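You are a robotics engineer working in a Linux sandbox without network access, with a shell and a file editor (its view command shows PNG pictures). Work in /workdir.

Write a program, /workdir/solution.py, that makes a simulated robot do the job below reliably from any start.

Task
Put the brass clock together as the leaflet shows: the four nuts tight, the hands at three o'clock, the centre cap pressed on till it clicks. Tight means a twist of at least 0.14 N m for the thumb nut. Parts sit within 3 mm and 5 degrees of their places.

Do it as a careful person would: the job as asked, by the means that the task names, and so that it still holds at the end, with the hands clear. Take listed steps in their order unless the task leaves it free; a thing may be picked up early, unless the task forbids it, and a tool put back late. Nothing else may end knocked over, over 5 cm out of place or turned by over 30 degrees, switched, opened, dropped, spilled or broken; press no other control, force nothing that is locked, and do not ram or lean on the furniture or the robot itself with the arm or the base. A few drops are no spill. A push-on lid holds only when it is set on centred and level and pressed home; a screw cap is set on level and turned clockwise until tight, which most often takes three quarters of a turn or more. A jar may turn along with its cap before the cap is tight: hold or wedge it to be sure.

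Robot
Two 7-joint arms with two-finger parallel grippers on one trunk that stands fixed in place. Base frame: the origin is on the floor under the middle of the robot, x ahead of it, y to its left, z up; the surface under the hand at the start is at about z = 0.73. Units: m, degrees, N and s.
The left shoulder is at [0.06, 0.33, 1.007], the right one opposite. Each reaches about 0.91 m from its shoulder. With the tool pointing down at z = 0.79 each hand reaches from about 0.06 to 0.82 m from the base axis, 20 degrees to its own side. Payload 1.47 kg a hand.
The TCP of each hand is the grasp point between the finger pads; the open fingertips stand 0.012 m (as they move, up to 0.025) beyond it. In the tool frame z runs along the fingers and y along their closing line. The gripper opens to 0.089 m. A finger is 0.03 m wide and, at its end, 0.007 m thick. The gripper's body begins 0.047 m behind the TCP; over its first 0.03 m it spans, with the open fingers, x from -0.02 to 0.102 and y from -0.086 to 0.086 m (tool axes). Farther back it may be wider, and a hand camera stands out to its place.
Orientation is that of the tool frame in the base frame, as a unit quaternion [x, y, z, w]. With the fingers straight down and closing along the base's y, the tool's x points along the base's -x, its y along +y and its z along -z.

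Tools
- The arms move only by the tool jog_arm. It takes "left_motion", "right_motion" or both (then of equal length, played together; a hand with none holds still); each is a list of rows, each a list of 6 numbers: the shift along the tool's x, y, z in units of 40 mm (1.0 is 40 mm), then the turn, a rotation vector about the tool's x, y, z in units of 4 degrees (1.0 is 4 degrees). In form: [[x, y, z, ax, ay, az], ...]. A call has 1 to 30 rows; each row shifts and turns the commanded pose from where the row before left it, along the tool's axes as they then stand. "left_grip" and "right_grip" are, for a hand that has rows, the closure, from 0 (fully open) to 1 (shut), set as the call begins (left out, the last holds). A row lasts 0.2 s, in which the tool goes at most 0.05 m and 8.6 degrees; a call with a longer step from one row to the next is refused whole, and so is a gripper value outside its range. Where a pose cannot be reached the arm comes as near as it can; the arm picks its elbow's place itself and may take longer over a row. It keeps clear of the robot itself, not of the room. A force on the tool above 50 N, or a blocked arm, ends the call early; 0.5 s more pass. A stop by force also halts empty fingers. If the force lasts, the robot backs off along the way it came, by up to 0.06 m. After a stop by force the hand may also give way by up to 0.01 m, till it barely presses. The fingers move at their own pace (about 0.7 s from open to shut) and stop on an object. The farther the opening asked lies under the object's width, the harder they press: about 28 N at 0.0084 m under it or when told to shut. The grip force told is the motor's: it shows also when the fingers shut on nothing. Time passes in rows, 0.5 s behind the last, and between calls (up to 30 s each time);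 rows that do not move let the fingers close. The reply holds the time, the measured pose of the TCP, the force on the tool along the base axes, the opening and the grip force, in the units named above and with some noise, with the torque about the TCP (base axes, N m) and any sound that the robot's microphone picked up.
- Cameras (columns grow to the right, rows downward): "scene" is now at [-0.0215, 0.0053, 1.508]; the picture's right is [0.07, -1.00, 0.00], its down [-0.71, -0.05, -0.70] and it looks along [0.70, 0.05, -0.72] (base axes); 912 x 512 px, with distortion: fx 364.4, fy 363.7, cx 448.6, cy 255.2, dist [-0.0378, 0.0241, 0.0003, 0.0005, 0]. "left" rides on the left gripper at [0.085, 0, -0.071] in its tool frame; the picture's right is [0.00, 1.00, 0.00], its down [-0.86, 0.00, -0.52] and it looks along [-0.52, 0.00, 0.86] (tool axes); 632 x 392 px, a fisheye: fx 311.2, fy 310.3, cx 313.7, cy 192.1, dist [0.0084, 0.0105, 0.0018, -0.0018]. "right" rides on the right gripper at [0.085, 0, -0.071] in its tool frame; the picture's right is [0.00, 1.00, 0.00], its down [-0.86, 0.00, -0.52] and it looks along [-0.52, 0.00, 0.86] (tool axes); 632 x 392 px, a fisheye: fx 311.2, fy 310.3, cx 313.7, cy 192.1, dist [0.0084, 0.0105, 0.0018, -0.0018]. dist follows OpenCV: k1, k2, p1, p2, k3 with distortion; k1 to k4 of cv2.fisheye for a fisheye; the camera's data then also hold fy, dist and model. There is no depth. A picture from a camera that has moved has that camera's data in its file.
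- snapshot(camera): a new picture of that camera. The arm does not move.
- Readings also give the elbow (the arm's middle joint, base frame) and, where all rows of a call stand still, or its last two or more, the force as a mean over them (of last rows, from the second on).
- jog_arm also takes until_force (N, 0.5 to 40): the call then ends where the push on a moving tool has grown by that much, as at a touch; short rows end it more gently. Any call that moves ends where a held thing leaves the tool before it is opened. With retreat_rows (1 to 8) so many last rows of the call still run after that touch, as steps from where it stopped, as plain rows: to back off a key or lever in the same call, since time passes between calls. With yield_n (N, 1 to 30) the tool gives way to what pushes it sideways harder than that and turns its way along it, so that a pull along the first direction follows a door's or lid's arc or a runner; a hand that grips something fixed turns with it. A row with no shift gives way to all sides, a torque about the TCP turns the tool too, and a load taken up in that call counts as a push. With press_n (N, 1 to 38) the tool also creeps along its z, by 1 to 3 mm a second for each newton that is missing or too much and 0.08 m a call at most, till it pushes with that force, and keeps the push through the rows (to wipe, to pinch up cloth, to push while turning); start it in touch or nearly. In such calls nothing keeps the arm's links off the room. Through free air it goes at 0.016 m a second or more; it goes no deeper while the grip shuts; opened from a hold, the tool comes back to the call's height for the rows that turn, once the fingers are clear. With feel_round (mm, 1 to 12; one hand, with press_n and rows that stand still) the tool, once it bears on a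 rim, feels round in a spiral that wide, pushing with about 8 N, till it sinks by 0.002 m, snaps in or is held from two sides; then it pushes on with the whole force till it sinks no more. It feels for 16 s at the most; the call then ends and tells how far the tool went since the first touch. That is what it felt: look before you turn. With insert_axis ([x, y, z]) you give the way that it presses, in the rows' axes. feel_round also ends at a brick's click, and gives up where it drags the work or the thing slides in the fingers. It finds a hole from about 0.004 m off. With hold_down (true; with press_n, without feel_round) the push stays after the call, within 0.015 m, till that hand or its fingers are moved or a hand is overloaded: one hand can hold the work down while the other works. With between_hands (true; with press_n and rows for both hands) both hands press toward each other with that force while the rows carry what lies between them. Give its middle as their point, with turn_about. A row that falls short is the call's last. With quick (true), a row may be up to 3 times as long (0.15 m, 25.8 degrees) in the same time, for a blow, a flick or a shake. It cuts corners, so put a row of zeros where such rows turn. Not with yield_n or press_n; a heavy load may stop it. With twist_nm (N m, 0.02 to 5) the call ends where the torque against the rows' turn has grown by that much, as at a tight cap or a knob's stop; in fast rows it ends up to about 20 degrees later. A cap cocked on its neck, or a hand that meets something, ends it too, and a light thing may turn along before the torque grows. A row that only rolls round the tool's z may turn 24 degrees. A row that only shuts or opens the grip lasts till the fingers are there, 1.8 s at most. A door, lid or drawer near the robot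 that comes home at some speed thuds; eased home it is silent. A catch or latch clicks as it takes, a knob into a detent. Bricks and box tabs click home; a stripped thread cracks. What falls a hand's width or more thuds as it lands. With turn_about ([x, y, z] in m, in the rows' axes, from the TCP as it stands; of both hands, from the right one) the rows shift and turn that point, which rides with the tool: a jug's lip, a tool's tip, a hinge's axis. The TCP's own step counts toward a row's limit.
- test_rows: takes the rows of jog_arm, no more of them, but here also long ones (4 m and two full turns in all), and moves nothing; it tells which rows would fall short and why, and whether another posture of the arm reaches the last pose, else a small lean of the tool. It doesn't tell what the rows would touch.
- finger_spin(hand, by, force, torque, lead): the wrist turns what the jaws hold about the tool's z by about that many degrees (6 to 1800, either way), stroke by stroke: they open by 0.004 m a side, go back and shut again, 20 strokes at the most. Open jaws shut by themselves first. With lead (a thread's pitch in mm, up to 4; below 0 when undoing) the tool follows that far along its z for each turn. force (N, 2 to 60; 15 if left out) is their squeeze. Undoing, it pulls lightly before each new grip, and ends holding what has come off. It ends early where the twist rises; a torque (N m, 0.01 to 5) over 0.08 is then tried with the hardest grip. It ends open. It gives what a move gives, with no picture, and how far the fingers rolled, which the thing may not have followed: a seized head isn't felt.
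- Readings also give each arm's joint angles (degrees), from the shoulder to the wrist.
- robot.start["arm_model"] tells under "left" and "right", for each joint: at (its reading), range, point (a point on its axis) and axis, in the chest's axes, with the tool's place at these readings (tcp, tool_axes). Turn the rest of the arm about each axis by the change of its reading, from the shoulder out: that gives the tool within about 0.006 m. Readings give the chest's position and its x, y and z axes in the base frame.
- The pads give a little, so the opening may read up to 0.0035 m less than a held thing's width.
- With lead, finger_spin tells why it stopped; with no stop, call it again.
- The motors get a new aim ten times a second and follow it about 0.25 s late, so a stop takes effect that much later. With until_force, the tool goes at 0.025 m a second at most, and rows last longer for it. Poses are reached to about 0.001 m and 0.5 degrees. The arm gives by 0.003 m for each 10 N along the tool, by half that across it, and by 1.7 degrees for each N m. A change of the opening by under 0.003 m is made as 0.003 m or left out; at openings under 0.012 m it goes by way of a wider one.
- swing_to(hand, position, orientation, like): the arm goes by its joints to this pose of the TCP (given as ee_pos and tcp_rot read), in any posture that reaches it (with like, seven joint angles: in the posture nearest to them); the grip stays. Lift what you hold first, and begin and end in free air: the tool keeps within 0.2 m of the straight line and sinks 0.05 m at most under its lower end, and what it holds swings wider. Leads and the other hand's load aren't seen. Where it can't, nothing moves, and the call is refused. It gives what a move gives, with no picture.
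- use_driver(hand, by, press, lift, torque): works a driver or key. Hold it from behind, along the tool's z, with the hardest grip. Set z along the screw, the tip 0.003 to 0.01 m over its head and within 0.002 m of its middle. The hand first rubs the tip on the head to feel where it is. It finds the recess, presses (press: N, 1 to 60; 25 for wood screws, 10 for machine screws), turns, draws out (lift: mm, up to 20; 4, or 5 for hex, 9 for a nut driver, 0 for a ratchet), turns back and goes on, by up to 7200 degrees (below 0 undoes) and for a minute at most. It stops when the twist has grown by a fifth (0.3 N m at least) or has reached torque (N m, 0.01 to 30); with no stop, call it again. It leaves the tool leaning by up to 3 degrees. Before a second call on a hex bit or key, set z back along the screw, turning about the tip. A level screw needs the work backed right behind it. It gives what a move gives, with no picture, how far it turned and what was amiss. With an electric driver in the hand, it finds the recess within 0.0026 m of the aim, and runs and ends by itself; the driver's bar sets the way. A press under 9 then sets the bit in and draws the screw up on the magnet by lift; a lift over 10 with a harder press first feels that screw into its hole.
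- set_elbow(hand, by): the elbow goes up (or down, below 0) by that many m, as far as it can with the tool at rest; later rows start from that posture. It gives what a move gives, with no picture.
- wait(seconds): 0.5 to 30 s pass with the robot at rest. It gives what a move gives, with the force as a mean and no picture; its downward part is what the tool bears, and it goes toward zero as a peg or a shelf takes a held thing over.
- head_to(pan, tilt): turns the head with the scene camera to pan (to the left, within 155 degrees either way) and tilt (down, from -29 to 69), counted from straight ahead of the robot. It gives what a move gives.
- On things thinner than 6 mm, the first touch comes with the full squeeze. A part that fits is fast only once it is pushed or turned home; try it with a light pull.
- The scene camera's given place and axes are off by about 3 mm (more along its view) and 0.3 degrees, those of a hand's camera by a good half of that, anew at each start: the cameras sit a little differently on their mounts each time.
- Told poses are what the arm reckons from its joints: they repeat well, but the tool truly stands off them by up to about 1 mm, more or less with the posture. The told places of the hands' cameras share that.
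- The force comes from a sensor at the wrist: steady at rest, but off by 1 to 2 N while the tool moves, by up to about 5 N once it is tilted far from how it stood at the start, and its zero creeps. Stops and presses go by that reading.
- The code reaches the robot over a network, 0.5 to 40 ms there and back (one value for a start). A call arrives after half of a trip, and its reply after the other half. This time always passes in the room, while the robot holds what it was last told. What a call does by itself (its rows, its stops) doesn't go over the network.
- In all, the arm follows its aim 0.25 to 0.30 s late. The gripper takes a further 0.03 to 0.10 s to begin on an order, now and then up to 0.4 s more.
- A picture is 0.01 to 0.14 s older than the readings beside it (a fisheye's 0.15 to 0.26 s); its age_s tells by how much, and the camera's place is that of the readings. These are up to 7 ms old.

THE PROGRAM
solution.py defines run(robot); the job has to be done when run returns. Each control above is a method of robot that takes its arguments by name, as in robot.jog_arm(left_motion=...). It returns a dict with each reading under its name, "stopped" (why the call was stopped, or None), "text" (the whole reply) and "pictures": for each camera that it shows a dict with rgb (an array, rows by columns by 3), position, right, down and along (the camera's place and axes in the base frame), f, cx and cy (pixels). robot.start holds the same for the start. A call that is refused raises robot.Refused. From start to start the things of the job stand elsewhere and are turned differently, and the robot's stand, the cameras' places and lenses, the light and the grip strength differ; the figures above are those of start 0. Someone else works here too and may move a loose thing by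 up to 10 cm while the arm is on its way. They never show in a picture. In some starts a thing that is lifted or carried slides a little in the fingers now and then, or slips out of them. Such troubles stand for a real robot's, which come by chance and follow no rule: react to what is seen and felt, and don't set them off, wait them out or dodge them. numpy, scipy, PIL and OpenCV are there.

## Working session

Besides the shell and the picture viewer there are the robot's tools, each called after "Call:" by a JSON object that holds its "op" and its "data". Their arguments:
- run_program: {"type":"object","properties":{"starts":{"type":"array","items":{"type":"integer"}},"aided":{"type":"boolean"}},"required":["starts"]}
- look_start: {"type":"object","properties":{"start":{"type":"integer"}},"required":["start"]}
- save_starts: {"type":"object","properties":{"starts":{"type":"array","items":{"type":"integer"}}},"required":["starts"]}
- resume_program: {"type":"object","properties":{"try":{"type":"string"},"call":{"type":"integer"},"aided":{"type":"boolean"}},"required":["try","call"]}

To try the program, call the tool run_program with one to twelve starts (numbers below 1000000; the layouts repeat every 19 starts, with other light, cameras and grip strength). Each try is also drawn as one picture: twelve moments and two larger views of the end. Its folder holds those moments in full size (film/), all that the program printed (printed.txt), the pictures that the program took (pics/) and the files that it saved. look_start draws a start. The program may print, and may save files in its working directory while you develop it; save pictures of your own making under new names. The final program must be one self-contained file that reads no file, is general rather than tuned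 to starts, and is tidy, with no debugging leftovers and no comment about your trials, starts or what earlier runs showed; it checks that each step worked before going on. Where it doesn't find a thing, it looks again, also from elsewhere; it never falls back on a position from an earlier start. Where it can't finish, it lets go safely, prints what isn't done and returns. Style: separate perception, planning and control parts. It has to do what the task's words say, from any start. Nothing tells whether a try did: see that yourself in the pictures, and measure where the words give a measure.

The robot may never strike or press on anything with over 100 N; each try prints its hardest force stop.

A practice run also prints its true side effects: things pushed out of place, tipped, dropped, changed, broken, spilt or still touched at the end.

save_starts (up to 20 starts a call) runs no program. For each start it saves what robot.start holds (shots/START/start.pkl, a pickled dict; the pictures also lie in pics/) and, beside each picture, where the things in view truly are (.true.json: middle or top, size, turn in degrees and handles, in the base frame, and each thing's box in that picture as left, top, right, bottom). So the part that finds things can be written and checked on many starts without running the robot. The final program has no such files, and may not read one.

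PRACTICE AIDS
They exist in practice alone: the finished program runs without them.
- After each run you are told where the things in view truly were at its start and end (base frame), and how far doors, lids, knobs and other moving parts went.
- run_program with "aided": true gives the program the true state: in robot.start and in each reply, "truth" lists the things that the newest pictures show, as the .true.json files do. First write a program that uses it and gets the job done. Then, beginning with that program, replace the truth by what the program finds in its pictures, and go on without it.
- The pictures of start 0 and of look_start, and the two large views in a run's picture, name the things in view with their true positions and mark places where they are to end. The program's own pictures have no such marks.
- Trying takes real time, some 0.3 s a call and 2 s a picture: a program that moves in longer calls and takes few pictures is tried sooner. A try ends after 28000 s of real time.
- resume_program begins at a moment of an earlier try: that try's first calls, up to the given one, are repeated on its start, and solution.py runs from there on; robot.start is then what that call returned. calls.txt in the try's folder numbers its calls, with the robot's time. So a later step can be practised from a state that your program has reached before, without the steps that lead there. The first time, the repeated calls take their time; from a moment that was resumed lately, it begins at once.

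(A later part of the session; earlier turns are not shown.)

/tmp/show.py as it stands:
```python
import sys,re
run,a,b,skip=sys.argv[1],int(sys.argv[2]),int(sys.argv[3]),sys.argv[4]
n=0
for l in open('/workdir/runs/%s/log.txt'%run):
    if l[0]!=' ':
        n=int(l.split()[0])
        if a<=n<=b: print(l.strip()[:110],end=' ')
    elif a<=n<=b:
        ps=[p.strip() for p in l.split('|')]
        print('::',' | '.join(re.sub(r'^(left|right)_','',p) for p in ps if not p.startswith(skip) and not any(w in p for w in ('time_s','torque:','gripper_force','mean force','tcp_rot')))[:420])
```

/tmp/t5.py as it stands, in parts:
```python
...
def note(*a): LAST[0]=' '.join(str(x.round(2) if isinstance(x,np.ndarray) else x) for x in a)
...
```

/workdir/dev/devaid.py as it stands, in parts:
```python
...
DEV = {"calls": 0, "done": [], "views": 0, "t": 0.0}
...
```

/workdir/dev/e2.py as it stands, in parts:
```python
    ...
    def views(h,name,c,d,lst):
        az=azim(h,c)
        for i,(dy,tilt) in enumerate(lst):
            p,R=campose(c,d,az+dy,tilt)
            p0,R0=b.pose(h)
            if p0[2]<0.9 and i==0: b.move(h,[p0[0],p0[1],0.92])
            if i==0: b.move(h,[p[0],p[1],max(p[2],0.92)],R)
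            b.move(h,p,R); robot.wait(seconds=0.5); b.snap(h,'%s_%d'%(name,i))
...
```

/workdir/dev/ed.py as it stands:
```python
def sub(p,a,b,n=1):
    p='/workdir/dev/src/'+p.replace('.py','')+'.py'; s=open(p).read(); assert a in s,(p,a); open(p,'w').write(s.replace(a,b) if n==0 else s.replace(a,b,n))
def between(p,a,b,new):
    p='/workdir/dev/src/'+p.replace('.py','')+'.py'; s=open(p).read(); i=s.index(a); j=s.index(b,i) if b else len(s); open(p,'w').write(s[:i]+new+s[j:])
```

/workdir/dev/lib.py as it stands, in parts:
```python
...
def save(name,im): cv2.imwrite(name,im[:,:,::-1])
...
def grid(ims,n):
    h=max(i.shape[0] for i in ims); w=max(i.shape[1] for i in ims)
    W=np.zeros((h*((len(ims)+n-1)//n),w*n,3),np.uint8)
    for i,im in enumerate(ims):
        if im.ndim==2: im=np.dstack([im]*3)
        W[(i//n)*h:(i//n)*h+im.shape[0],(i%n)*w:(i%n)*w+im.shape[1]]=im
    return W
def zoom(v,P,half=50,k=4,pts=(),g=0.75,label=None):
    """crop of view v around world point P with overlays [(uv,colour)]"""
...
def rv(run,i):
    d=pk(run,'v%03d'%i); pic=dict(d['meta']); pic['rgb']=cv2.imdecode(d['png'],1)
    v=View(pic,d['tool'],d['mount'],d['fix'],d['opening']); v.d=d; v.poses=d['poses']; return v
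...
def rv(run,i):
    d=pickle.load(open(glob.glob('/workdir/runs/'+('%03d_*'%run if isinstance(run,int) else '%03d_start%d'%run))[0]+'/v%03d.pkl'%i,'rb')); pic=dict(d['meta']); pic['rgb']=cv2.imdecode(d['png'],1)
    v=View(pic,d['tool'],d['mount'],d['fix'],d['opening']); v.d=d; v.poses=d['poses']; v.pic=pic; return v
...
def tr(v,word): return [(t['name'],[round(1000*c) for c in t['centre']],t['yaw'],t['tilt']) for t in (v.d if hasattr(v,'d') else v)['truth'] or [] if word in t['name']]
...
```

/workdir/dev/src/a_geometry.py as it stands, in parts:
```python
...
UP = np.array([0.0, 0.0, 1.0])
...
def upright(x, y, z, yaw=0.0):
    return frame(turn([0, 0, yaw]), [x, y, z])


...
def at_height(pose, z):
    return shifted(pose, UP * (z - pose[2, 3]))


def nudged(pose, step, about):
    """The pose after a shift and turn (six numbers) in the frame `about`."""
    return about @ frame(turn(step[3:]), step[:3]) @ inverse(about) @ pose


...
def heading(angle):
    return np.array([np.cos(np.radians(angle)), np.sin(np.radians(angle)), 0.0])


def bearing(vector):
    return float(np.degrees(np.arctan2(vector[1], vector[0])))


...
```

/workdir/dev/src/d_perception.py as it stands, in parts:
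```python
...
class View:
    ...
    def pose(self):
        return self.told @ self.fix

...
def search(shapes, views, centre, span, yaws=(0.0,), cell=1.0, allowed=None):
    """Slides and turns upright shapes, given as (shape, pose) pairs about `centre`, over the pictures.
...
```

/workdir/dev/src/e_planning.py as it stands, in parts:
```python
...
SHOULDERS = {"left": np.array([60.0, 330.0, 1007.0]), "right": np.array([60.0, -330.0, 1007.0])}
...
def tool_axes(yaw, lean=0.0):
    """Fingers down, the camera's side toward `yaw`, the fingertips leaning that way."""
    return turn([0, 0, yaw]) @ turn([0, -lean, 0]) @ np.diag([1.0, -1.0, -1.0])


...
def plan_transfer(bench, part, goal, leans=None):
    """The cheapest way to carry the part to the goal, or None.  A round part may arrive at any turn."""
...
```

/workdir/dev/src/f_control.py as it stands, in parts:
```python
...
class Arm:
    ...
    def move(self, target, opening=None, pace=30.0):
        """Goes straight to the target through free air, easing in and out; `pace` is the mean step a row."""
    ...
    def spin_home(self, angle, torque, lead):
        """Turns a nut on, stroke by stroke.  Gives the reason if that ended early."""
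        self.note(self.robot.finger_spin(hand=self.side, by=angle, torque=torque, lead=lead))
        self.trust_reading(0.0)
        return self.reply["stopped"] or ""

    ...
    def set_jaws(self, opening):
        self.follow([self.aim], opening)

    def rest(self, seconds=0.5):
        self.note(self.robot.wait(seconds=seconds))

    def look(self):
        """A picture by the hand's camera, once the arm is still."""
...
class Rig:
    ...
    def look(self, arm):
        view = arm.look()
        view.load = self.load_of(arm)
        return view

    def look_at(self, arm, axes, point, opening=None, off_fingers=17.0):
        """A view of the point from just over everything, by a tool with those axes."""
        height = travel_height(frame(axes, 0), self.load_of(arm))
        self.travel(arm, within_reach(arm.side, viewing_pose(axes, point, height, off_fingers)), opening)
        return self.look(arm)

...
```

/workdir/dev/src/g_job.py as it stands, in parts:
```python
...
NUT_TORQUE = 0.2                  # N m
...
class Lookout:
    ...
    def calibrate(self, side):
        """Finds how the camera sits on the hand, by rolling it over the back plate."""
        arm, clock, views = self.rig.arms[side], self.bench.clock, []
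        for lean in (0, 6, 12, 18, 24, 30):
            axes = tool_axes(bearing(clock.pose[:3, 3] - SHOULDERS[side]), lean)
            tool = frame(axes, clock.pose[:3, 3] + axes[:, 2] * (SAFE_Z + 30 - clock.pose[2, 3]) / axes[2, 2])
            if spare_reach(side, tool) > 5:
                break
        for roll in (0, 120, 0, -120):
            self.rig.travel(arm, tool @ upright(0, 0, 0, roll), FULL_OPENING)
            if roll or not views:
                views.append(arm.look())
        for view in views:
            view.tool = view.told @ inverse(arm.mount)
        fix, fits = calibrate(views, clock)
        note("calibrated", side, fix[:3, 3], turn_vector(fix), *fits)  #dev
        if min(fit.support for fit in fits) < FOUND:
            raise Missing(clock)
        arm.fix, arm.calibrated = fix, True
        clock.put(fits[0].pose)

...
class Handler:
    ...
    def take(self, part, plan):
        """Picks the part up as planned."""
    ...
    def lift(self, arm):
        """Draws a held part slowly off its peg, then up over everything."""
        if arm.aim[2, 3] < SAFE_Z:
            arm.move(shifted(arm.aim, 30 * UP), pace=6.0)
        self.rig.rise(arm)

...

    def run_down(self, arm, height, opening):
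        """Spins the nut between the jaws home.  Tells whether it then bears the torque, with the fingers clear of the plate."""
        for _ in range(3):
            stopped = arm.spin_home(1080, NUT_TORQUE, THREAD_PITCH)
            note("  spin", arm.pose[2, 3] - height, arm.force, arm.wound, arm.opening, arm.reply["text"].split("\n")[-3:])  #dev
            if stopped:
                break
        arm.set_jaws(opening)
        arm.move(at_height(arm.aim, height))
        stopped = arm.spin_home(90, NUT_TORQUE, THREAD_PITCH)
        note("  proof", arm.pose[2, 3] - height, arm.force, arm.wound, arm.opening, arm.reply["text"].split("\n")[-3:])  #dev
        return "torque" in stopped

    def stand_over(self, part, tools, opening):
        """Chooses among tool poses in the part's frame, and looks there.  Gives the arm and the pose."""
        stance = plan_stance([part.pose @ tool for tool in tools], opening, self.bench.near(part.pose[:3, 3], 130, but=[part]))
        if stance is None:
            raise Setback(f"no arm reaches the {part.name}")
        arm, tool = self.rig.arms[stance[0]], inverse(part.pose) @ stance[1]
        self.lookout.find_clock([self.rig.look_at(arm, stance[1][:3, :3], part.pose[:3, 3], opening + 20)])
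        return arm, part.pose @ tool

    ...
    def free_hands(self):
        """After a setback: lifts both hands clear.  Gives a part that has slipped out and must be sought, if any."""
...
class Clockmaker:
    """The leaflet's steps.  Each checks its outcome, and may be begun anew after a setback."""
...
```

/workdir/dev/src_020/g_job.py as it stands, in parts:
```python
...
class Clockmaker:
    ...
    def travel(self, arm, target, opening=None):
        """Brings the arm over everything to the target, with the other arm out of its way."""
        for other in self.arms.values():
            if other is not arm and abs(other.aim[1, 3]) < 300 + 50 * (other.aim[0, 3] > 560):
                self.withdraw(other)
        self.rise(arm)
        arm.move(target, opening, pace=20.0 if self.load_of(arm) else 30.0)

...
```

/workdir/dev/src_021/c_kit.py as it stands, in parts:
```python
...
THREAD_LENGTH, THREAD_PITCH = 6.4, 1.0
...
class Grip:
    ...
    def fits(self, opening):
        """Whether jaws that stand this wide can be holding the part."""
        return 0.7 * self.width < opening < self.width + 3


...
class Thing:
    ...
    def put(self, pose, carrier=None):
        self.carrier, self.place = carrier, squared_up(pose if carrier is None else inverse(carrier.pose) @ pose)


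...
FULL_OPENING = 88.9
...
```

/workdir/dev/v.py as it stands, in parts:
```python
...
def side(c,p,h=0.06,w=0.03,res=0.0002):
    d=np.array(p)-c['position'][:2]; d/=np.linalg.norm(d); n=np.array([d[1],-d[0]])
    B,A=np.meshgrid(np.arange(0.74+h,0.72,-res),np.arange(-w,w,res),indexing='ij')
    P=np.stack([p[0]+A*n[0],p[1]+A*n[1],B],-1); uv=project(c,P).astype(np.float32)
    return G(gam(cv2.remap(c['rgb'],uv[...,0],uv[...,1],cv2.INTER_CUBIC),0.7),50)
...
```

```bash
cd /workdir; cat > /tmp/t6.py <<'E'
exec(open('/workdir/dev/lib.py').read())
ims=[]
for run,idx,name,word in (((22,15),(39,40,41,45),'large wheel','large'),((22,16),(34,35,36,40),'medium wheel','medium')):
    for i in idx:
        v=rv(run,i); print(run,i,tr(v,word),v.tool[:3,3].round(0))
        P=rv(run,idx[0]).poses[name][:3,3].copy(); P[2]=760
        ims.append(zoom(v,P,70,3,label='%d v%d'%(run[1],i)))
save('pics/a.png',grid(ims,4))
E
python /tmp/t6.py; python /tmp/show.py 022_start15 14 33 right | cut -c1-420; grep -A1 "^229 " runs/022_start15/log.txt | cut -c1-900
```

```text
(22, 15) 39 [('large clock wheel', [717, 294, 767], -113.0, 0)] [718. 294. 797.]
(22, 15) 40 [('large clock wheel', [708, 294, 769], -130.0, 26)] [718. 294. 904.]
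(22, 15) 41 [('large clock wheel', [708, 294, 769], -130.0, 26)] [699. 296. 878.]
(22, 15) 45 [('large clock wheel', [708, 294, 769], -130.0, 26)] [587. 294. 910.]
(22, 16) 34 [('medium clock wheel', [844, 292, 767], -58.0, 1)] [841. 292. 807.]
(22, 16) 35 [('medium clock wheel', [845, 306, 760], -59.0, 59)] [841. 292. 897.]
(22, 16) 36 [('medium clock wheel', [845, 306, 760], -59.0, 59)] [778. 290. 881.]
(22, 16) 40 [('medium clock wheel', [845, 306, 760], -59.0, 59)] [639. 293. 910.]
14 jog_arm {'right_motion': 9} :: ee_pos: [0.5, 0.3601, 0.9598] | force: [-0.1, 0.3, -0.4] | grip_width: 0.0888 | joint angles: [-4.1, -4.9, 0.3, 123.6, -0.2, 61.3, -3.8]
15 swing_to {'hand': 'right', 'position': [0.5, -0.36, 0.96], 'like': [0, 0, 0, 100, 0, 45, 0], 'orientation': :: ee_pos: [0.5, 0.3601, 0.9598] | force: [0.0, 0.2, -0.3] | grip_width: 0.0888 | joint angles: [-4.1, -4.8, 0.3, 123.6, -0.2, 61.3, -3.8]
16 jog_arm {'left_motion': 15, 'left_grip': 0.0} :: ee_pos: [0.7632, 0.0651, 0.8815] | force: [0.0, 0.2, -0.1] | grip_width: 0.0888 | joint angles: [16.9, 58.1, 8.6, 46.6, -8.4, 64.0, 3.1]
17 wait {'seconds': 0.5} :: ee_pos: [0.7633, 0.0653, 0.882] | force: [0.0, 0.1, 0.0] | grip_width: 0.0888 | joint angles: [16.9, 57.9, 8.6, 46.8, -8.4, 63.9, 3.1]
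18 snapshot {'camera': 'left'} :: taken
19 jog_arm {'left_motion': 28, 'left_grip': 0.0} :: ee_pos: [0.7592, 0.0669, 0.881] | force: [-0.1, 0.2, -0.4] | grip_width: 0.0888 | joint angles: [19.2, 67.1, 3.8, 28.7, -2.2, 76.6, -35.1] | left hand out of reach, approached as far as the arm can: row 11 (row 11: the arm is stretched; short by 0.002 m and 3.0 degrees)
20 wait {'seconds': 0.5} :: ee_pos: [0.7598, 0.0673, 0.8815] | force: [0.0, 0.2, -0.1] | grip_width: 0.0888 | joint angles: [19.1, 67.0, 3.9, 28.9, -2.2, 76.4, -35.1]
21 snapshot {'camera': 'left'} :: taken
22 jog_arm {'left_motion': 9, 'left_grip': 0.0} :: ee_pos: [0.7533, 0.0692, 0.8804] | force: [0.2, 0.4, -0.4] | grip_width: 0.0888 | joint angles: [21.3, 69.3, -1.6, 24.1, 0.5, 80.5, -10.0] | left hand out of reach, approached as far as the arm can: row 8 (row 8: the arm is stretched; short by 0.002 m and 3.0 degrees)
23 wait {'seconds': 0.5} :: ee_pos: [0.7533, 0.0693, 0.8804] | force: [0.1, 0.4, -0.3] | grip_width: 0.0888 | joint angles: [21.2, 69.3, -1.6, 24.1, 0.5, 80.5, -10.0]
24 wait {'seconds': 0.5} :: ee_pos: [0.7533, 0.0693, 0.8804] | force: [0.3, 0.4, -0.3] | grip_width: 0.0888 | joint angles: [21.2, 69.3, -1.6, 24.1, 0.5, 80.5, -10.0]
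25 jog_arm {'left_motion': 5, 'left_grip': 0.0} :: ee_pos: [0.7636, 0.0654, 0.8823] | force: [0.0, 0.0, -0.3] | grip_width: 0.0888 | joint angles: [21.1, 57.5, -1.1, 47.3, 1.0, 63.3, -0.1]
26 wait {'seconds': 0.5} :: ee_pos: [0.7635, 0.0654, 0.8818] | force: [0.0, 0.0, -0.4] | grip_width: 0.0888 | joint angles: [21.1, 57.5, -1.0, 47.3, 1.0, 63.3, -0.1]
27 snapshot {'camera': 'left'} :: taken
28 jog_arm {'left_motion': 28, 'left_grip': 0.0} :: ee_pos: [0.7617, 0.0658, 0.8815] | force: [0.0, 0.1, -0.2] | grip_width: 0.0888 | joint angles: [19.5, 69.6, 3.6, 24.2, -2.1, 78.2, -29.6] | left hand out of reach, approached as far as the arm can: row 10 (row 10: the arm is stretched; short by 0.001 m and 3.0 degrees)
29 wait {'seconds': 0.5} :: ee_pos: [0.7618, 0.0663, 0.8817] | force: [0.1, 0.1, -0.1] | grip_width: 0.0888 | joint angles: [19.4, 69.5, 3.6, 24.4, -2.1, 78.1, -29.6]
30 snapshot {'camera': 'left'} :: taken
31 jog_arm {'left_motion': 8, 'left_grip': 0.0} :: ee_pos: [0.7572, 0.0676, 0.8813] | force: [-0.6, 0.0, 0.0] | grip_width: 0.0888 | joint angles: [20.7, 67.6, 0.4, 27.6, -0.8, 77.7, -9.8] | left hand out of reach, approached as far as the arm can: row 7 (row 7: the arm is stretched; short by 0.002 m and 3.0 degrees)
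32 jog_arm {'left_motion': 29, 'left_grip': 0.0} :: ee_pos: [0.7559, 0.0685, 0.8809] | force: [-0.1, 0.0, 0.2] | grip_width: 0.0888 | joint angles: [20.8, 73.1, 0.0, 17.3, -0.7, 82.7, -5.9] | left hand out of reach, approached as far as the arm can: row 4 (row 4: the arm is stretched; short by 0.002 m and 3.0 degrees)
33 wait {'seconds': 0.5} :: ee_pos: [0.7558, 0.0685, 0.8806] | force: [0.0, 0.0, 0.1] | grip_width: 0.0888 | joint angles: [20.8, 73.1, 0.0, 17.3, -0.7, 82.8, -5.9]
229 jog_arm {'left_motion': 7}
   time_s: 355.7 | left_ee_pos: [0.7175, 0.2939, 0.9037] | left_tcp_rot: [0.998, -0.063, 0.0, 0.002] | left_force: [-0.4, 0.5, -0.3] | left_wrist_torque: [-0.07, -0.05, 0.01] | left_grip_width: 0.0 | left_gripper_force: 22.2 | left_joint angles: [1.9, 41.6, 1.9, 67.7, -1.2, 70.7, -3.5] | right_ee_pos: [0.5, -0.3601, 0.9599] | right_tcp_rot: [1.0, 0.001, 0.001, -0.001] | right_force: [0.2, 0.1, -0.4] | right_wrist_torque: [-0.01, 0.02, -0.01] | right_grip_width: 0.0888 | right_gripper_force: 0.1 | right_joint angles: [-13.4, -5.0, 9.2, 123.6, 1.0, 61.2, -4.8] | stopped in row 7 (left hand): the held thing left the tool; the commanded pose is now the measured one
```

View /workdir/pics/a.png

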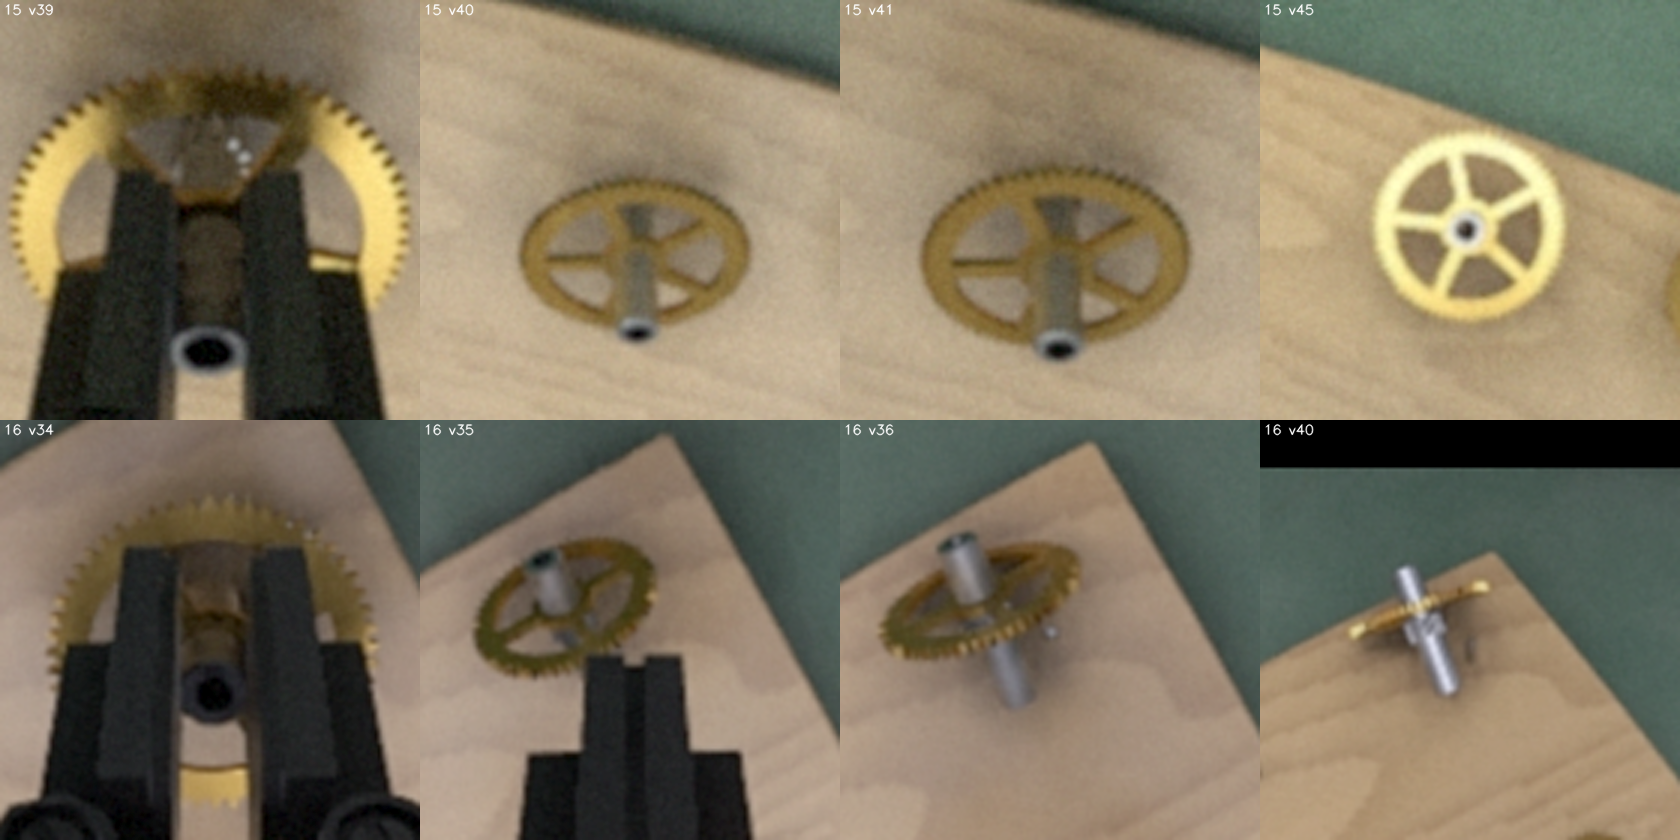

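```bash
cd /workdir; cp -r dev/src dev/src_022; cat > /tmp/t7.py <<'E'
exec(open('/workdir/dev/lib.py').read())
for d in sorted(glob.glob('runs/01[3-9]*')+glob.glob('runs/02*')):
    try: L=open(d+'/log.txt').read().split('\n')
    except: continue
    for k,l in enumerate(L):
        if 'left the tool' in l:
            c=int(L[k-1].split()[0]); side=re.search(r'\((left|right) hand\)',l); side=side.group(1) if side else 'left'
            def st(l):
                return float(re.search(r'time_s: ([\d.]+)',l).group(1)), np.array(eval(re.search(side+r'_ee_pos: (\[.*?\])',l).group(1)))*1000
            hist=[]
            for j in range(k,max(k-14,0),-2):
                try: t,p=st(L[j]); hist.append((L[j-1].split()[0],t,p.round(0)))
                except Exception: pass
            notes=[n for n in open(d+'/notes.txt') if int(n.split()[0][1:])<=c and ' take ' in n]
            print(d[5:],'c',c,notes[-1].split(' take ')[1][:34].strip(),'|',re.search(r'stopped in row \d+',l).group(0) if 'stopped in row' in l else '',L[k-1].split(' ',1)[1][:40],'|',[(h[1],int(h[2][2])) for h in hist[:4]], 'dxy',(hist[0][2]-hist[3][2])[:2])
E
python /tmp/t7.py; grep -A1 -E "^(416|417|418|419|437|440) " runs/022_start13/log.txt | sed -e 's/| left_[^|]*//g' | cut -c1-520; grep -A3 LOST runs/022_start17/notes.txt | cut -c1-200
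```

```text
019_start11 c 183 anchor left yaw 5 lean 0 (605.20 4 | stopped in row 2 jog_arm {'left_motion': 6} | [(294.0, 897), (293.3, 900), (291.6, 901), (290.6, 900)] dxy [26. -9.]
019_start11 c 536 nut 1 left yaw -46 lean 0 (584.89 | stopped in row 7 jog_arm {'left_motion': 7} | [(812.4, 882), (810.5, 803), (808.5, 772), (807.5, 772)] dxy [0. 0.]
019_start4 c 404 nut 2 right yaw 30 lean 0 (610.10 | stopped in row 6 jog_arm {'right_motion': 7} | [(618.0, 800), (616.4, 773), (615.4, 773), (614.4, 772)] dxy [0. 1.]
019_start6 c 535 pillar 2 right yaw 15 lean 0 (637. | stopped in row 7 jog_arm {'right_motion': 7} | [(750.4, 822), (748.6, 792), (747.6, 792), (746.5, 792)] dxy [ 0. -1.]
020_start11 c 132 dial right yaw 2 lean 18 (765.26 - | stopped in row 5 jog_arm {'right_motion': 5} | [(230.3, 852), (228.7, 792), (226.5, 762), (225.5, 762)] dxy [-20. -40.]
020_start11 c 321 pillar 1 right yaw 14 lean 6 (643. | stopped in row 7 jog_arm {'right_motion': 7} | [(511.9, 824), (510.1, 795), (509.1, 795), (508.1, 795)] dxy [0. 1.]
021_start14 c 147 barrel left yaw 13 lean 6 (775.74 | stopped in row 7 jog_arm {'left_motion': 7} | [(250.5, 902), (248.7, 823), (246.7, 793), (245.7, 793)] dxy [0. 0.]
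021_start14 c 192 large wheel left yaw -2 lean 12 (7 | stopped in row 6 jog_arm {'left_motion': 7} | [(310.0, 827), (308.5, 800), (307.5, 800), (306.5, 800)] dxy [1. 1.]
021_start14 c 556 nut 3 right yaw 11 lean 0 (596.60 | stopped in row 7 jog_arm {'right_motion': 7} | [(1110.2, 839), (1108.2, 837), (1106.5, 841), (1105.5, 845)] dxy [0. 1.]
022_start15 c 229 large wheel left yaw -8 lean 0 (71 | stopped in row 7 jog_arm {'left_motion': 7} | [(355.7, 904), (354.0, 827), (352.0, 797), (351.0, 797)] dxy [0. 0.]
022_start16 c 206 medium wheel left yaw 2 lean 24 (8 | stopped in row 5 jog_arm {'left_motion': 7} | [(350.6, 898), (349.2, 837), (347.1, 807), (346.1, 807)] dxy [0. 0.]
022_start17 c 486 nut 3 right yaw 22 lean 0 (580.18 | stopped in row 7 jog_arm {'right_motion': 7} | [(1043.8, 804), (1041.8, 774), (1040.8, 774), (1039.9, 773)] dxy [0. 1.]
416 finger_spin {'hand': 'left', 'by': 1080, 'torque': 0.2, 'lead': 1.0}
   time_s: 772.0 | right_ee_pos: [0.4998, -0.3598, 0.9595] | right_tcp_rot: [1.0, 0.0, -0.003, -0.002] | right_force: [-0.3, 1.0, 1.7] | right_mean force: [-0.45, 1.07, 1.58] | right_wrist_torque: [-0.12, -0.04, -0.01] | right_grip_width: 0.0184 | right_gripper_force: 0.0 | right_joint angles: [-5.2, -4.7, 1.3, 123.4, 0.3, 61.6, -4.1] | fingers rolled: 782.0 | strokes: 7 | stopped: the twist at the wrist rose to the torque asked for
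417 jog_arm {'left_motion': 1, 'left_grip': 0.6737907761529809}
   time_s: 773.3 | right_ee_pos: [0.4998, -0.3598, 0.9595] | right_tcp_rot: [1.0, 0.0, -0.003, -0.002] | right_force: [-0.4, 1.1, 1.5] | right_mean force: [-0.44, 1.07, 1.6] | right_wrist_torque: [-0.14, -0.04, -0.01] | right_grip_width: 0.0184 | right_gripper_force: 0.0 | right_joint angles: [-5.2, -4.7, 1.3, 123.4, 0.3, 61.6, -4.1]
418 jog_arm {'left_motion': 2}
   time_s: 774.3 | right_ee_pos: [0.4998, -0.3598, 0.9595] | right_tcp_rot: [1.0, 0.0, -0.003, -0.002] | right_force: [-0.4, 0.9, 1.7] | right_wrist_torque: [-0.12, -0.05, -0.01] | right_grip_width: 0.0184 | right_gripper_force: 0.0 | right_joint angles: [-5.2, -4.7, 1.3, 123.4, 0.3, 61.6, -4.1]
419 finger_spin {'hand': 'left', 'by': 90, 'torque': 0.2, 'lead': 1.0}
   time_s: 789.9 | right_ee_pos: [0.4998, -0.3598, 0.9595] | right_tcp_rot: [1.0, 0.0, -0.003, -0.002] | right_force: [-0.4, 1.2, 1.6] | right_mean force: [-0.44, 1.04, 1.61] | right_wrist_torque: [-0.15, -0.06, -0.01] | right_grip_width: 0.0184 | right_gripper_force: 0.1 | right_joint angles: [-5.2, -4.7, 1.3, 123.4, 0.3, 61.6, -4.1] | fingers rolled: 90.0 | strokes: 3
--
437 finger_spin {'hand': 'left', 'by': 1080, 'torque': 0.2, 'lead': 1.0}
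   time_s: 822.2 | right_ee_pos: [0.4998, -0.3598, 0.9595] | right_tcp_rot: [1.0, 0.0, -0.003, -0.002] | right_force: [-0.4, 0.9, 1.8] | right_mean force: [-0.44, 0.97, 1.84] | right_wrist_torque: [-0.12, -0.05, -0.01] | right_grip_width: 0.0184 | right_gripper_force: 0.0 | right_joint angles: [-5.2, -4.7, 1.3, 123.4, 0.3, 61.6, -4.1] | fingers rolled: 21.0 | strokes: 2 | stopped: the twist at the wrist rose to the torque asked for
--
440 finger_spin {'hand': 'left', 'by': 90, 'torque': 0.2, 'lead': 1.0}
   time_s: 835.1 | right_ee_pos: [0.4998, -0.3598, 0.9595] | right_tcp_rot: [1.0, 0.0, -0.003, -0.002] | right_force: [-0.4, 0.9, 1.9] | right_mean force: [-0.43, 0.86, 1.89] | right_wrist_torque: [-0.11, -0.06, -0.01] | right_grip_width: 0.0184 | right_gripper_force: 0.0 | right_joint angles: [-5.2, -4.7, 1.3, 123.4, 0.3, 61.6, -4.1] | fingers rolled: 1.0 | strokes: 2 | stopped: the twist at the wrist rose to the torque asked for
c488 v76 LOST nut 3 (579.98 -198.35 774.45 yaw -7.58 tilt 0.2)
c496 v78 take nut 3 right yaw 22 lean 0 (579.68 -198.92 743.93 yaw -7.56) s0.92 n73 [-0.50 -0.41 -0.07]
c504 v79   gripped w 22.0 off [0.54 -0.57 0.36] F [-0.10 0.00 -0.60] (579.32 -198.39 743.98 yaw -7.56) s0.99 n71 moved [-0.36 0.53 -0.02]
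c504 v79   in hand [-0.69 0.05 20.86] plan [0.00 0.00 21.20]
```

```bash
cd /workdir; cat dev/src/b_shapes.py; python /tmp/show.py 022_start15 19 22 right >/dev/null; grep -A1 -E "^(19|22) " runs/022_start15/log.txt | sed -e 's/| right_[^|]*//g' | cut -c1-700
```

```text
# =============================================================================
# Shapes: solids whose edges are looked for in pictures and kept clear of
# =============================================================================

STEP, GOLD_LINE, DARK_LINE = 0, 1, -1


@dataclass
class Edges:
    """Points on a shape's edges, the edges' directions, and their kinds."""
    points: np.ndarray
    along: np.ndarray
    kind: np.ndarray

    @staticmethod
    def of(points, along, kind=STEP):
        return Edges(points, np.broadcast_to(along, points.shape), np.full(len(points), kind))

    @staticmethod
    def joined(pieces):
        pieces = list(pieces) + [Edges.of(np.zeros((0, 3)), UP)]
        return Edges(*(np.concatenate([getattr(piece, name) for piece in pieces])
                       for name in ("points", "along", "kind")))

    def only(self, keep):
        return Edges(self.points[keep], self.along[keep], self.kind[keep])

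    def placed(self, pose):
        return Edges(apply(pose, self.points), self.along @ pose[:3, :3].T, self.kind)


def circle(x, y, z, radius):
    """Points on a level circle, and the outward directions there."""
    count = int(np.clip(4 * radius, 14, 72))
    angles = np.arange(count) * 2 * np.pi / count
    outward = np.c_[np.cos(angles), np.sin(angles), np.zeros(count)]
    return [x, y, z] + radius * outward, outward


def sight_line(points, eye, low, high):
    """Where the lines from the points to the eye enter and leave a layer, and which cross it."""
    span = eye - points
    rise = np.where(np.abs(span[:, 2]) < 1e-6, 1e-6, span[:, 2])
    shares = np.sort(np.clip(np.c_[low - points[:, 2], high - points[:, 2]] / rise[:, None], 0, 1))
    enter, leave = (points + shares[:, [i]] * span for i in (0, 1))
    return enter, leave, np.abs(leave[:, 2] - enter[:, 2]) > 0.3


class Drawing:
    """Lines on a face that looks up."""

    def __init__(self, lines):
        self.lines, self.cloud = lines, np.zeros((0, 3))

    def edges(self, eye):
        return self.lines.only(self.lines.points[:, 2] < eye[2])

    def hides(self, points, eye, margin):
        return np.zeros(len(points), bool)


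def round_mark(radius, z, x=0.0, y=0.0, kind=STEP):
    points, outward = circle(x, y, z, radius)
    return Drawing(Edges.of(points, np.cross(UP, outward), kind))


def stroke(start, end, count):
    span = np.subtract(end, start)
    return Edges.of(start + (np.arange(count)[:, None] + 0.5) / count * span, span / norm(span), DARK_LINE)


class Prism:
    """An upright solid.  `show` names its edges that pictures show well."""

    def __init__(self, rim, outward, low, high, show):
        self.rim, self.outward, self.low, self.high, self.show = rim, outward, low, high, show

    def edges(self, eye):
        facing = np.sum((eye - self.rim) * self.outward, axis=1) > 0
        pieces = []
        for name, z, open_to_eye in (("top", self.high, eye[2] > self.high), ("foot", self.low, eye[2] < self.low)):
            line = Edges.of(self.rim + z * UP, np.cross(UP, self.outward))
            if name in self.show:
                pieces.append(line.only(facing | open_to_eye))
            elif "outline" in self.show:
                pieces.append(line.only(facing != open_to_eye))
        return Edges.joined(pieces)


class Rod(Prism):
    def __init__(self, radius, low, high, x=0.0, y=0.0, show="top sides"):
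        super().__init__(*circle(x, y, 0.0, radius), low, high, show)
        self.radius, self.centre = radius, np.array([x, y, 0.0])
        wall = self.rim[::2] if radius > 3.5 else self.rim[::4]
        lid = [self.centre + (wall - self.centre) * share for share in np.arange(0, 1, 4 / radius)]
        self.cloud = np.concatenate([wall + z * UP for z in np.linspace(low, high, int((high - low) / 5) + 2)]
                                    + [layer + high * UP for layer in lid])

    def edges(self, eye):
        pieces = [super().edges(eye)]
        away = norm((eye - self.centre)[:2])
        if "sides" in self.show and away > 3 * self.radius:
            heights = np.arange(self.low + 1.5, self.high - 1.0, 2.0)[:, None] * UP
            for side in (-1, 1):
                outward = heading(bearing(eye - self.centre) + side * np.degrees(np.arccos(self.radius / away)))
                pieces.append(Edges.of(self.centre + self.radius * outward + heights, -side * UP))
        return Edges.joined(pieces)

    def hides(self, points, eye, margin):
        enter, leave, crosses = sight_line(points, eye, self.low, self.high)
        start, span = (enter - self.centre)[:, :2], (leave - enter)[:, :2]
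        share = np.clip(-np.sum(start * span, 1) / np.maximum(np.sum(span * span, 1), 1e-9), 0, 1)
        return crosses & (norm(start + share[:, None] * span) < self.radius + margin)


class Slab(Prism):
    """A flat figure with a thickness; `size` bounds the figure."""

    def __init__(self, figure, size, low, high, show="outline", spacing=3.0):
        self.figure = figure
        ticks = np.arange(-size, size, 0.25)
        inside = figure(np.stack(np.meshgrid(ticks, ticks), -1)) < 0
        chains = cv2.findContours(inside.astype(np.uint8), cv2.RETR_LIST, cv2.CHAIN_APPROX_NONE)[0]
        rim = np.concatenate([ticks[chain[::int(np.clip(len(chain) / 12, 1, spacing / 0.28)), 0]] for chain in chains])
        for _ in range(2):
            slope = np.stack([figure(rim + step) - figure(rim - step) for step in 0.4 * np.eye(2)], 1) / 0.8
            outward = slope / np.maximum(norm(slope), 1e-6)[:, None]
            rim = rim - figure(rim)[:, None] * outward
        smooth = norm(slope) > 0.97
        super().__init__(np.pad(rim[smooth], ((0, 0), (0, 1))), np.pad(outward[smooth], ((0, 0), (0, 1))), low, high, show)
        face = np.stack(np.meshgrid(ticks[::20], ticks[::20], [0.0]), -1).reshape(-1, 3)
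        self.cloud = np.concatenate([self.rim + low * UP, self.rim + high * UP, face[figure(face) < 0] + high * UP])

    def hides(self, points, eye, margin):
        enter, leave, crosses = sight_line(points, eye, self.low, self.high)
        hidden = np.zeros(len(points), bool)
        if crosses.any():
            probes = enter[crosses] + np.linspace(0, 1, 5)[:, None, None] * (leave - enter)[crosses]
            hidden[crosses] = self.figure(probes).min(0) < margin
        return hidden


class Shape:
    def __init__(self, *solids):
        self.solids = solids
        self.cloud = np.concatenate([solid.cloud for solid in solids])
        self.radius, self.top = norm(self.cloud[:, :2]).max(), self.cloud[:, 2].max()

    def edges(self, eye):
        """The edges that an eye sees; both are in the shape's own frame."""
        edges = Edges.joined(solid.edges(eye) for solid in self.solids)
        return edges.only(~self.hides(edges.points, eye, -0.2))

    def hides(self, points, eye, margin):
        return np.any([solid.hides(points, eye, margin) for solid in self.solids], axis=0)


class Placed:
    """A shape at a pose, as a solid of a larger shape."""

    def __init__(self, shape, pose):
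        self.shape, self.pose, self.cloud = shape, pose, apply(pose, shape.cloud)

    def edges(self, eye):
        return self.shape.edges(apply(inverse(self.pose), eye)).placed(self.pose)

    def hides(self, points, eye, margin):
        return self.shape.hides(apply(inverse(self.pose), points), apply(inverse(self.pose), eye), margin)


19 jog_arm {'left_motion': 28, 'left_grip': 0.0}
   time_s: 44.3 | left_ee_pos: [0.7592, 0.0669, 0.881] | left_tcp_rot: [0.881, -0.468, 0.068, 0.004] | left_force: [-0.1, 0.2, -0.4] | left_wrist_torque: [-0.04, -0.02, 0.01] | left_grip_width: 0.0888 | left_gripper_force: 0.1 | left_joint angles: [19.2, 67.1, 3.8, 28.7, -2.2, 76.6, -35.1] | left hand out of reach, approached as far as the arm can: row 11 (row 11: the arm is stretched; short by 0.002 m and 3.0 degrees) 
--
22 jog_arm {'left_motion': 9, 'left_grip': 0.0}
   time_s: 47.5 | left_ee_pos: [0.7533, 0.0692, 0.8804] | left_tcp_rot: [0.963, -0.265, 0.053, -0.003] | left_force: [0.2, 0.4, -0.4] | left_wrist_torque: [-0.07, 0.04, 0.0] | left_grip_width: 0.0888 | left_gripper_force: 0.0 | left_joint angles: [21.3, 69.3, -1.6, 24.1, 0.5, 80.5, -10.0] | left hand out of reach, approached as far as the arm can: row 8 (row 8: the arm is stretched; short by 0.002 m and 3.0 degrees) 
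```

```bash
cd /workdir; cat > /tmp/e3.py <<'E'
exec(open('/workdir/dev/ed.py').read())
sub('g_job','''        for roll in (0, 120, 0, -120):
            self.rig.travel(arm, tool @ upright(0, 0, 0, roll), FULL_OPENING)
            if roll or not views:
                views.append(arm.look())
''','''        self.rig.travel(arm, tool, FULL_OPENING)
        for roll in (120, -240, 120):
            arm.roll(roll)
            views.append(arm.look())
''')
sub('g_job','''        clock.put(fits[0].pose)''','''        clock.put(fits[-1].pose)''')
s=open('dev/src/g_job.py').read()
a=s.index('    def run_down'); b=s.index('    def stand_over')
s=s[:a]+'''    def run_down(self, arm, height, opening):
        """Spins the nut between the jaws home.  Tells whether it bore the torque, with the fingers clear of the plate."""
        for _ in range(6):
            stopped = arm.spin_home(1080, NUT_TORQUE, THREAD_PITCH)
            note("  spin", arm.pose[2, 3] - height, arm.force, arm.wound, arm.opening, arm.reply["text"].split("\\n")[-3:])  #dev
            if arm.pose[2, 3] < height - 3:
                arm.set_jaws(opening)
                arm.move(at_height(arm.aim, height + 1))
            elif "torque" in stopped:
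                return True
        return False

'''+s[b:]
open('dev/src/g_job.py','w').write(s)
E
python /tmp/e3.py; cat dev/build.py; python - <<'E'
import pickle,glob
s=pickle.load(open(sorted(glob.glob('/workdir/shots/*/start.pkl'))[0],'rb'))
for j in s['arm_model']['left']['joints'] if 'joints' in s['arm_model']['left'] else s['arm_model']['left']: print(j)
print({k:v for k,v in s['arm_model']['left'].items() if k!='joints'})
E
```

```text
"""python dev/build.py [final] [until=STEP] [from=RUN:STEP] [off=dict] [extra=file]"""
import sys, glob, base64, zlib, pickle, re
A=dict(a.split('=',1) if '=' in a else (a,1) for a in sys.argv[1:])
src=''.join(open(f).read() for f in sorted(glob.glob('/workdir/dev/src/*.py')))
if 'final' in A:
    src=''.join(l for l in src.splitlines(True) if not l.rstrip().endswith('#dev'))
else:
    state=''
    if 'from' in A:
        run,step=A['from'].split(':'); d=glob.glob('/workdir/runs/%s*'%run)[0] if '_' not in run else '/workdir/runs/'+run
        raw=open(d+'/state_%s.pkl'%step.replace(' ','_'),'rb').read(); state=base64.b64encode(zlib.compress(raw)).decode()
        print('resume: try',d.split('/')[-1],'call',pickle.loads(raw)['dev']['calls'])
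    src+='\n\n'+open('/workdir/dev/devaid.py').read()+'DEV_UNTIL = %r\nDEV_STATE = %r\n'%(A.get('until'),state)
    src+='DEV_SKIP = %r\n'%A.get('skip','').split(',')
    if 'extra' in A: src+=open(A['extra']).read()
open('/workdir/solution.py','w').write(src); compile(src,'solution.py','exec')
at
range
point
axis
slides
tcp
tool_axes
{'at': [54.01, -10.75, -24.53, 112.82, -4.45, 76.93, -149.2], 'range': [[-175.0, 175.0], [-116.0, 118.0], [-175.0, 175.0], [-3.0, 181.0], [-175.0, 175.0], [-95.0, 178.0], [-175.0, 175.0]], 'point': [[0.06, 0.33, 0.0], [0.06, 0.33, 0.0], [0.0279, 0.3742, 0.2879], [0.0731, 0.3491, 0.2968], [0.3776, 0.1741, 0.2951], [0.3776, 0.1741, 0.2951], [0.4428, 0.1349, 0.1982]], 'axis': [[0.0, 0.0, -1.0], [0.8091, 0.5876, 0.0], [0.1096, -0.1509, -0.9825], [0.4965, 0.8646, -0.0774], [-0.8362, 0.5003, 0.2246], [0.513, 0.8584, -0.0019], [-0.0004, 0.0024, 1.0]], 'slides': [False, False, False, False, False, False, False], 'tcp': [0.4429, 0.1345, 0.0484], 'tool_axes': [[-1.0, 0.0011, -0.0004], [0.0011, 1.0, -0.0024], [0.0004, -0.0024, -1.0]]}
```

```bash
cd /workdir; cat > dev/x_drop.py <<'E'

def _drop_steps(self):
    bench, rig, handler = self.bench, self.rig, self.handler
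    rng = np.random.default_rng(int(abs(self.robot.start["right_ee_pos"][0]) * 1e4))
    def drop(part):
        plan = plan_transfer(bench, part, part.pose)
        handler.take(part, plan)
        arm = part.carrier
        handler.lift(arm)
        off = rng.uniform(1.0, 4.5) * heading(rng.uniform(0, 360))
        arm.move(nudged(arm.aim, [*off, *rng.normal(0, 2, 2), 0], part.pose))
        arm.set_jaws(part.grip.width + 10)
        part.carrier, part.place = part.origin
        arm.rest(1.5)
        first = DEV["views"]
        for yaw in (0, 50, -50):
            rig.look_at(arm, tool_axes(bearing(part.pose[:3, 3] - SHOULDERS[arm.side]) + yaw, 10), part.pose[:3, 3] + 10 * UP, FULL_OPENING, 22)
        note("DROP", part.name, first, off)
    def safe(part):
        def step():
            try: drop(part)
            except (Setback, self.robot.Refused) as e:
                note("SKIP", part.name, e); handler.free_hands()
        return step
    parts = [*bench.wheels, bench.hour_wheel, *bench.hands, bench.nuts[3], bench.nuts[1], bench.pillars[3], bench.pillars[0], bench.pillars[2], bench.cap, bench.dial, bench.front]
    return _steps(self)[:5] + [("drop " + p.name, safe(p)) for p in parts] + [("overview", self.lookout.overview)]
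_steps = Clockmaker.steps
Clockmaker.steps = _drop_steps
E
python dev/build.py extra=dev/x_drop.py
```

```text
(no output)
```

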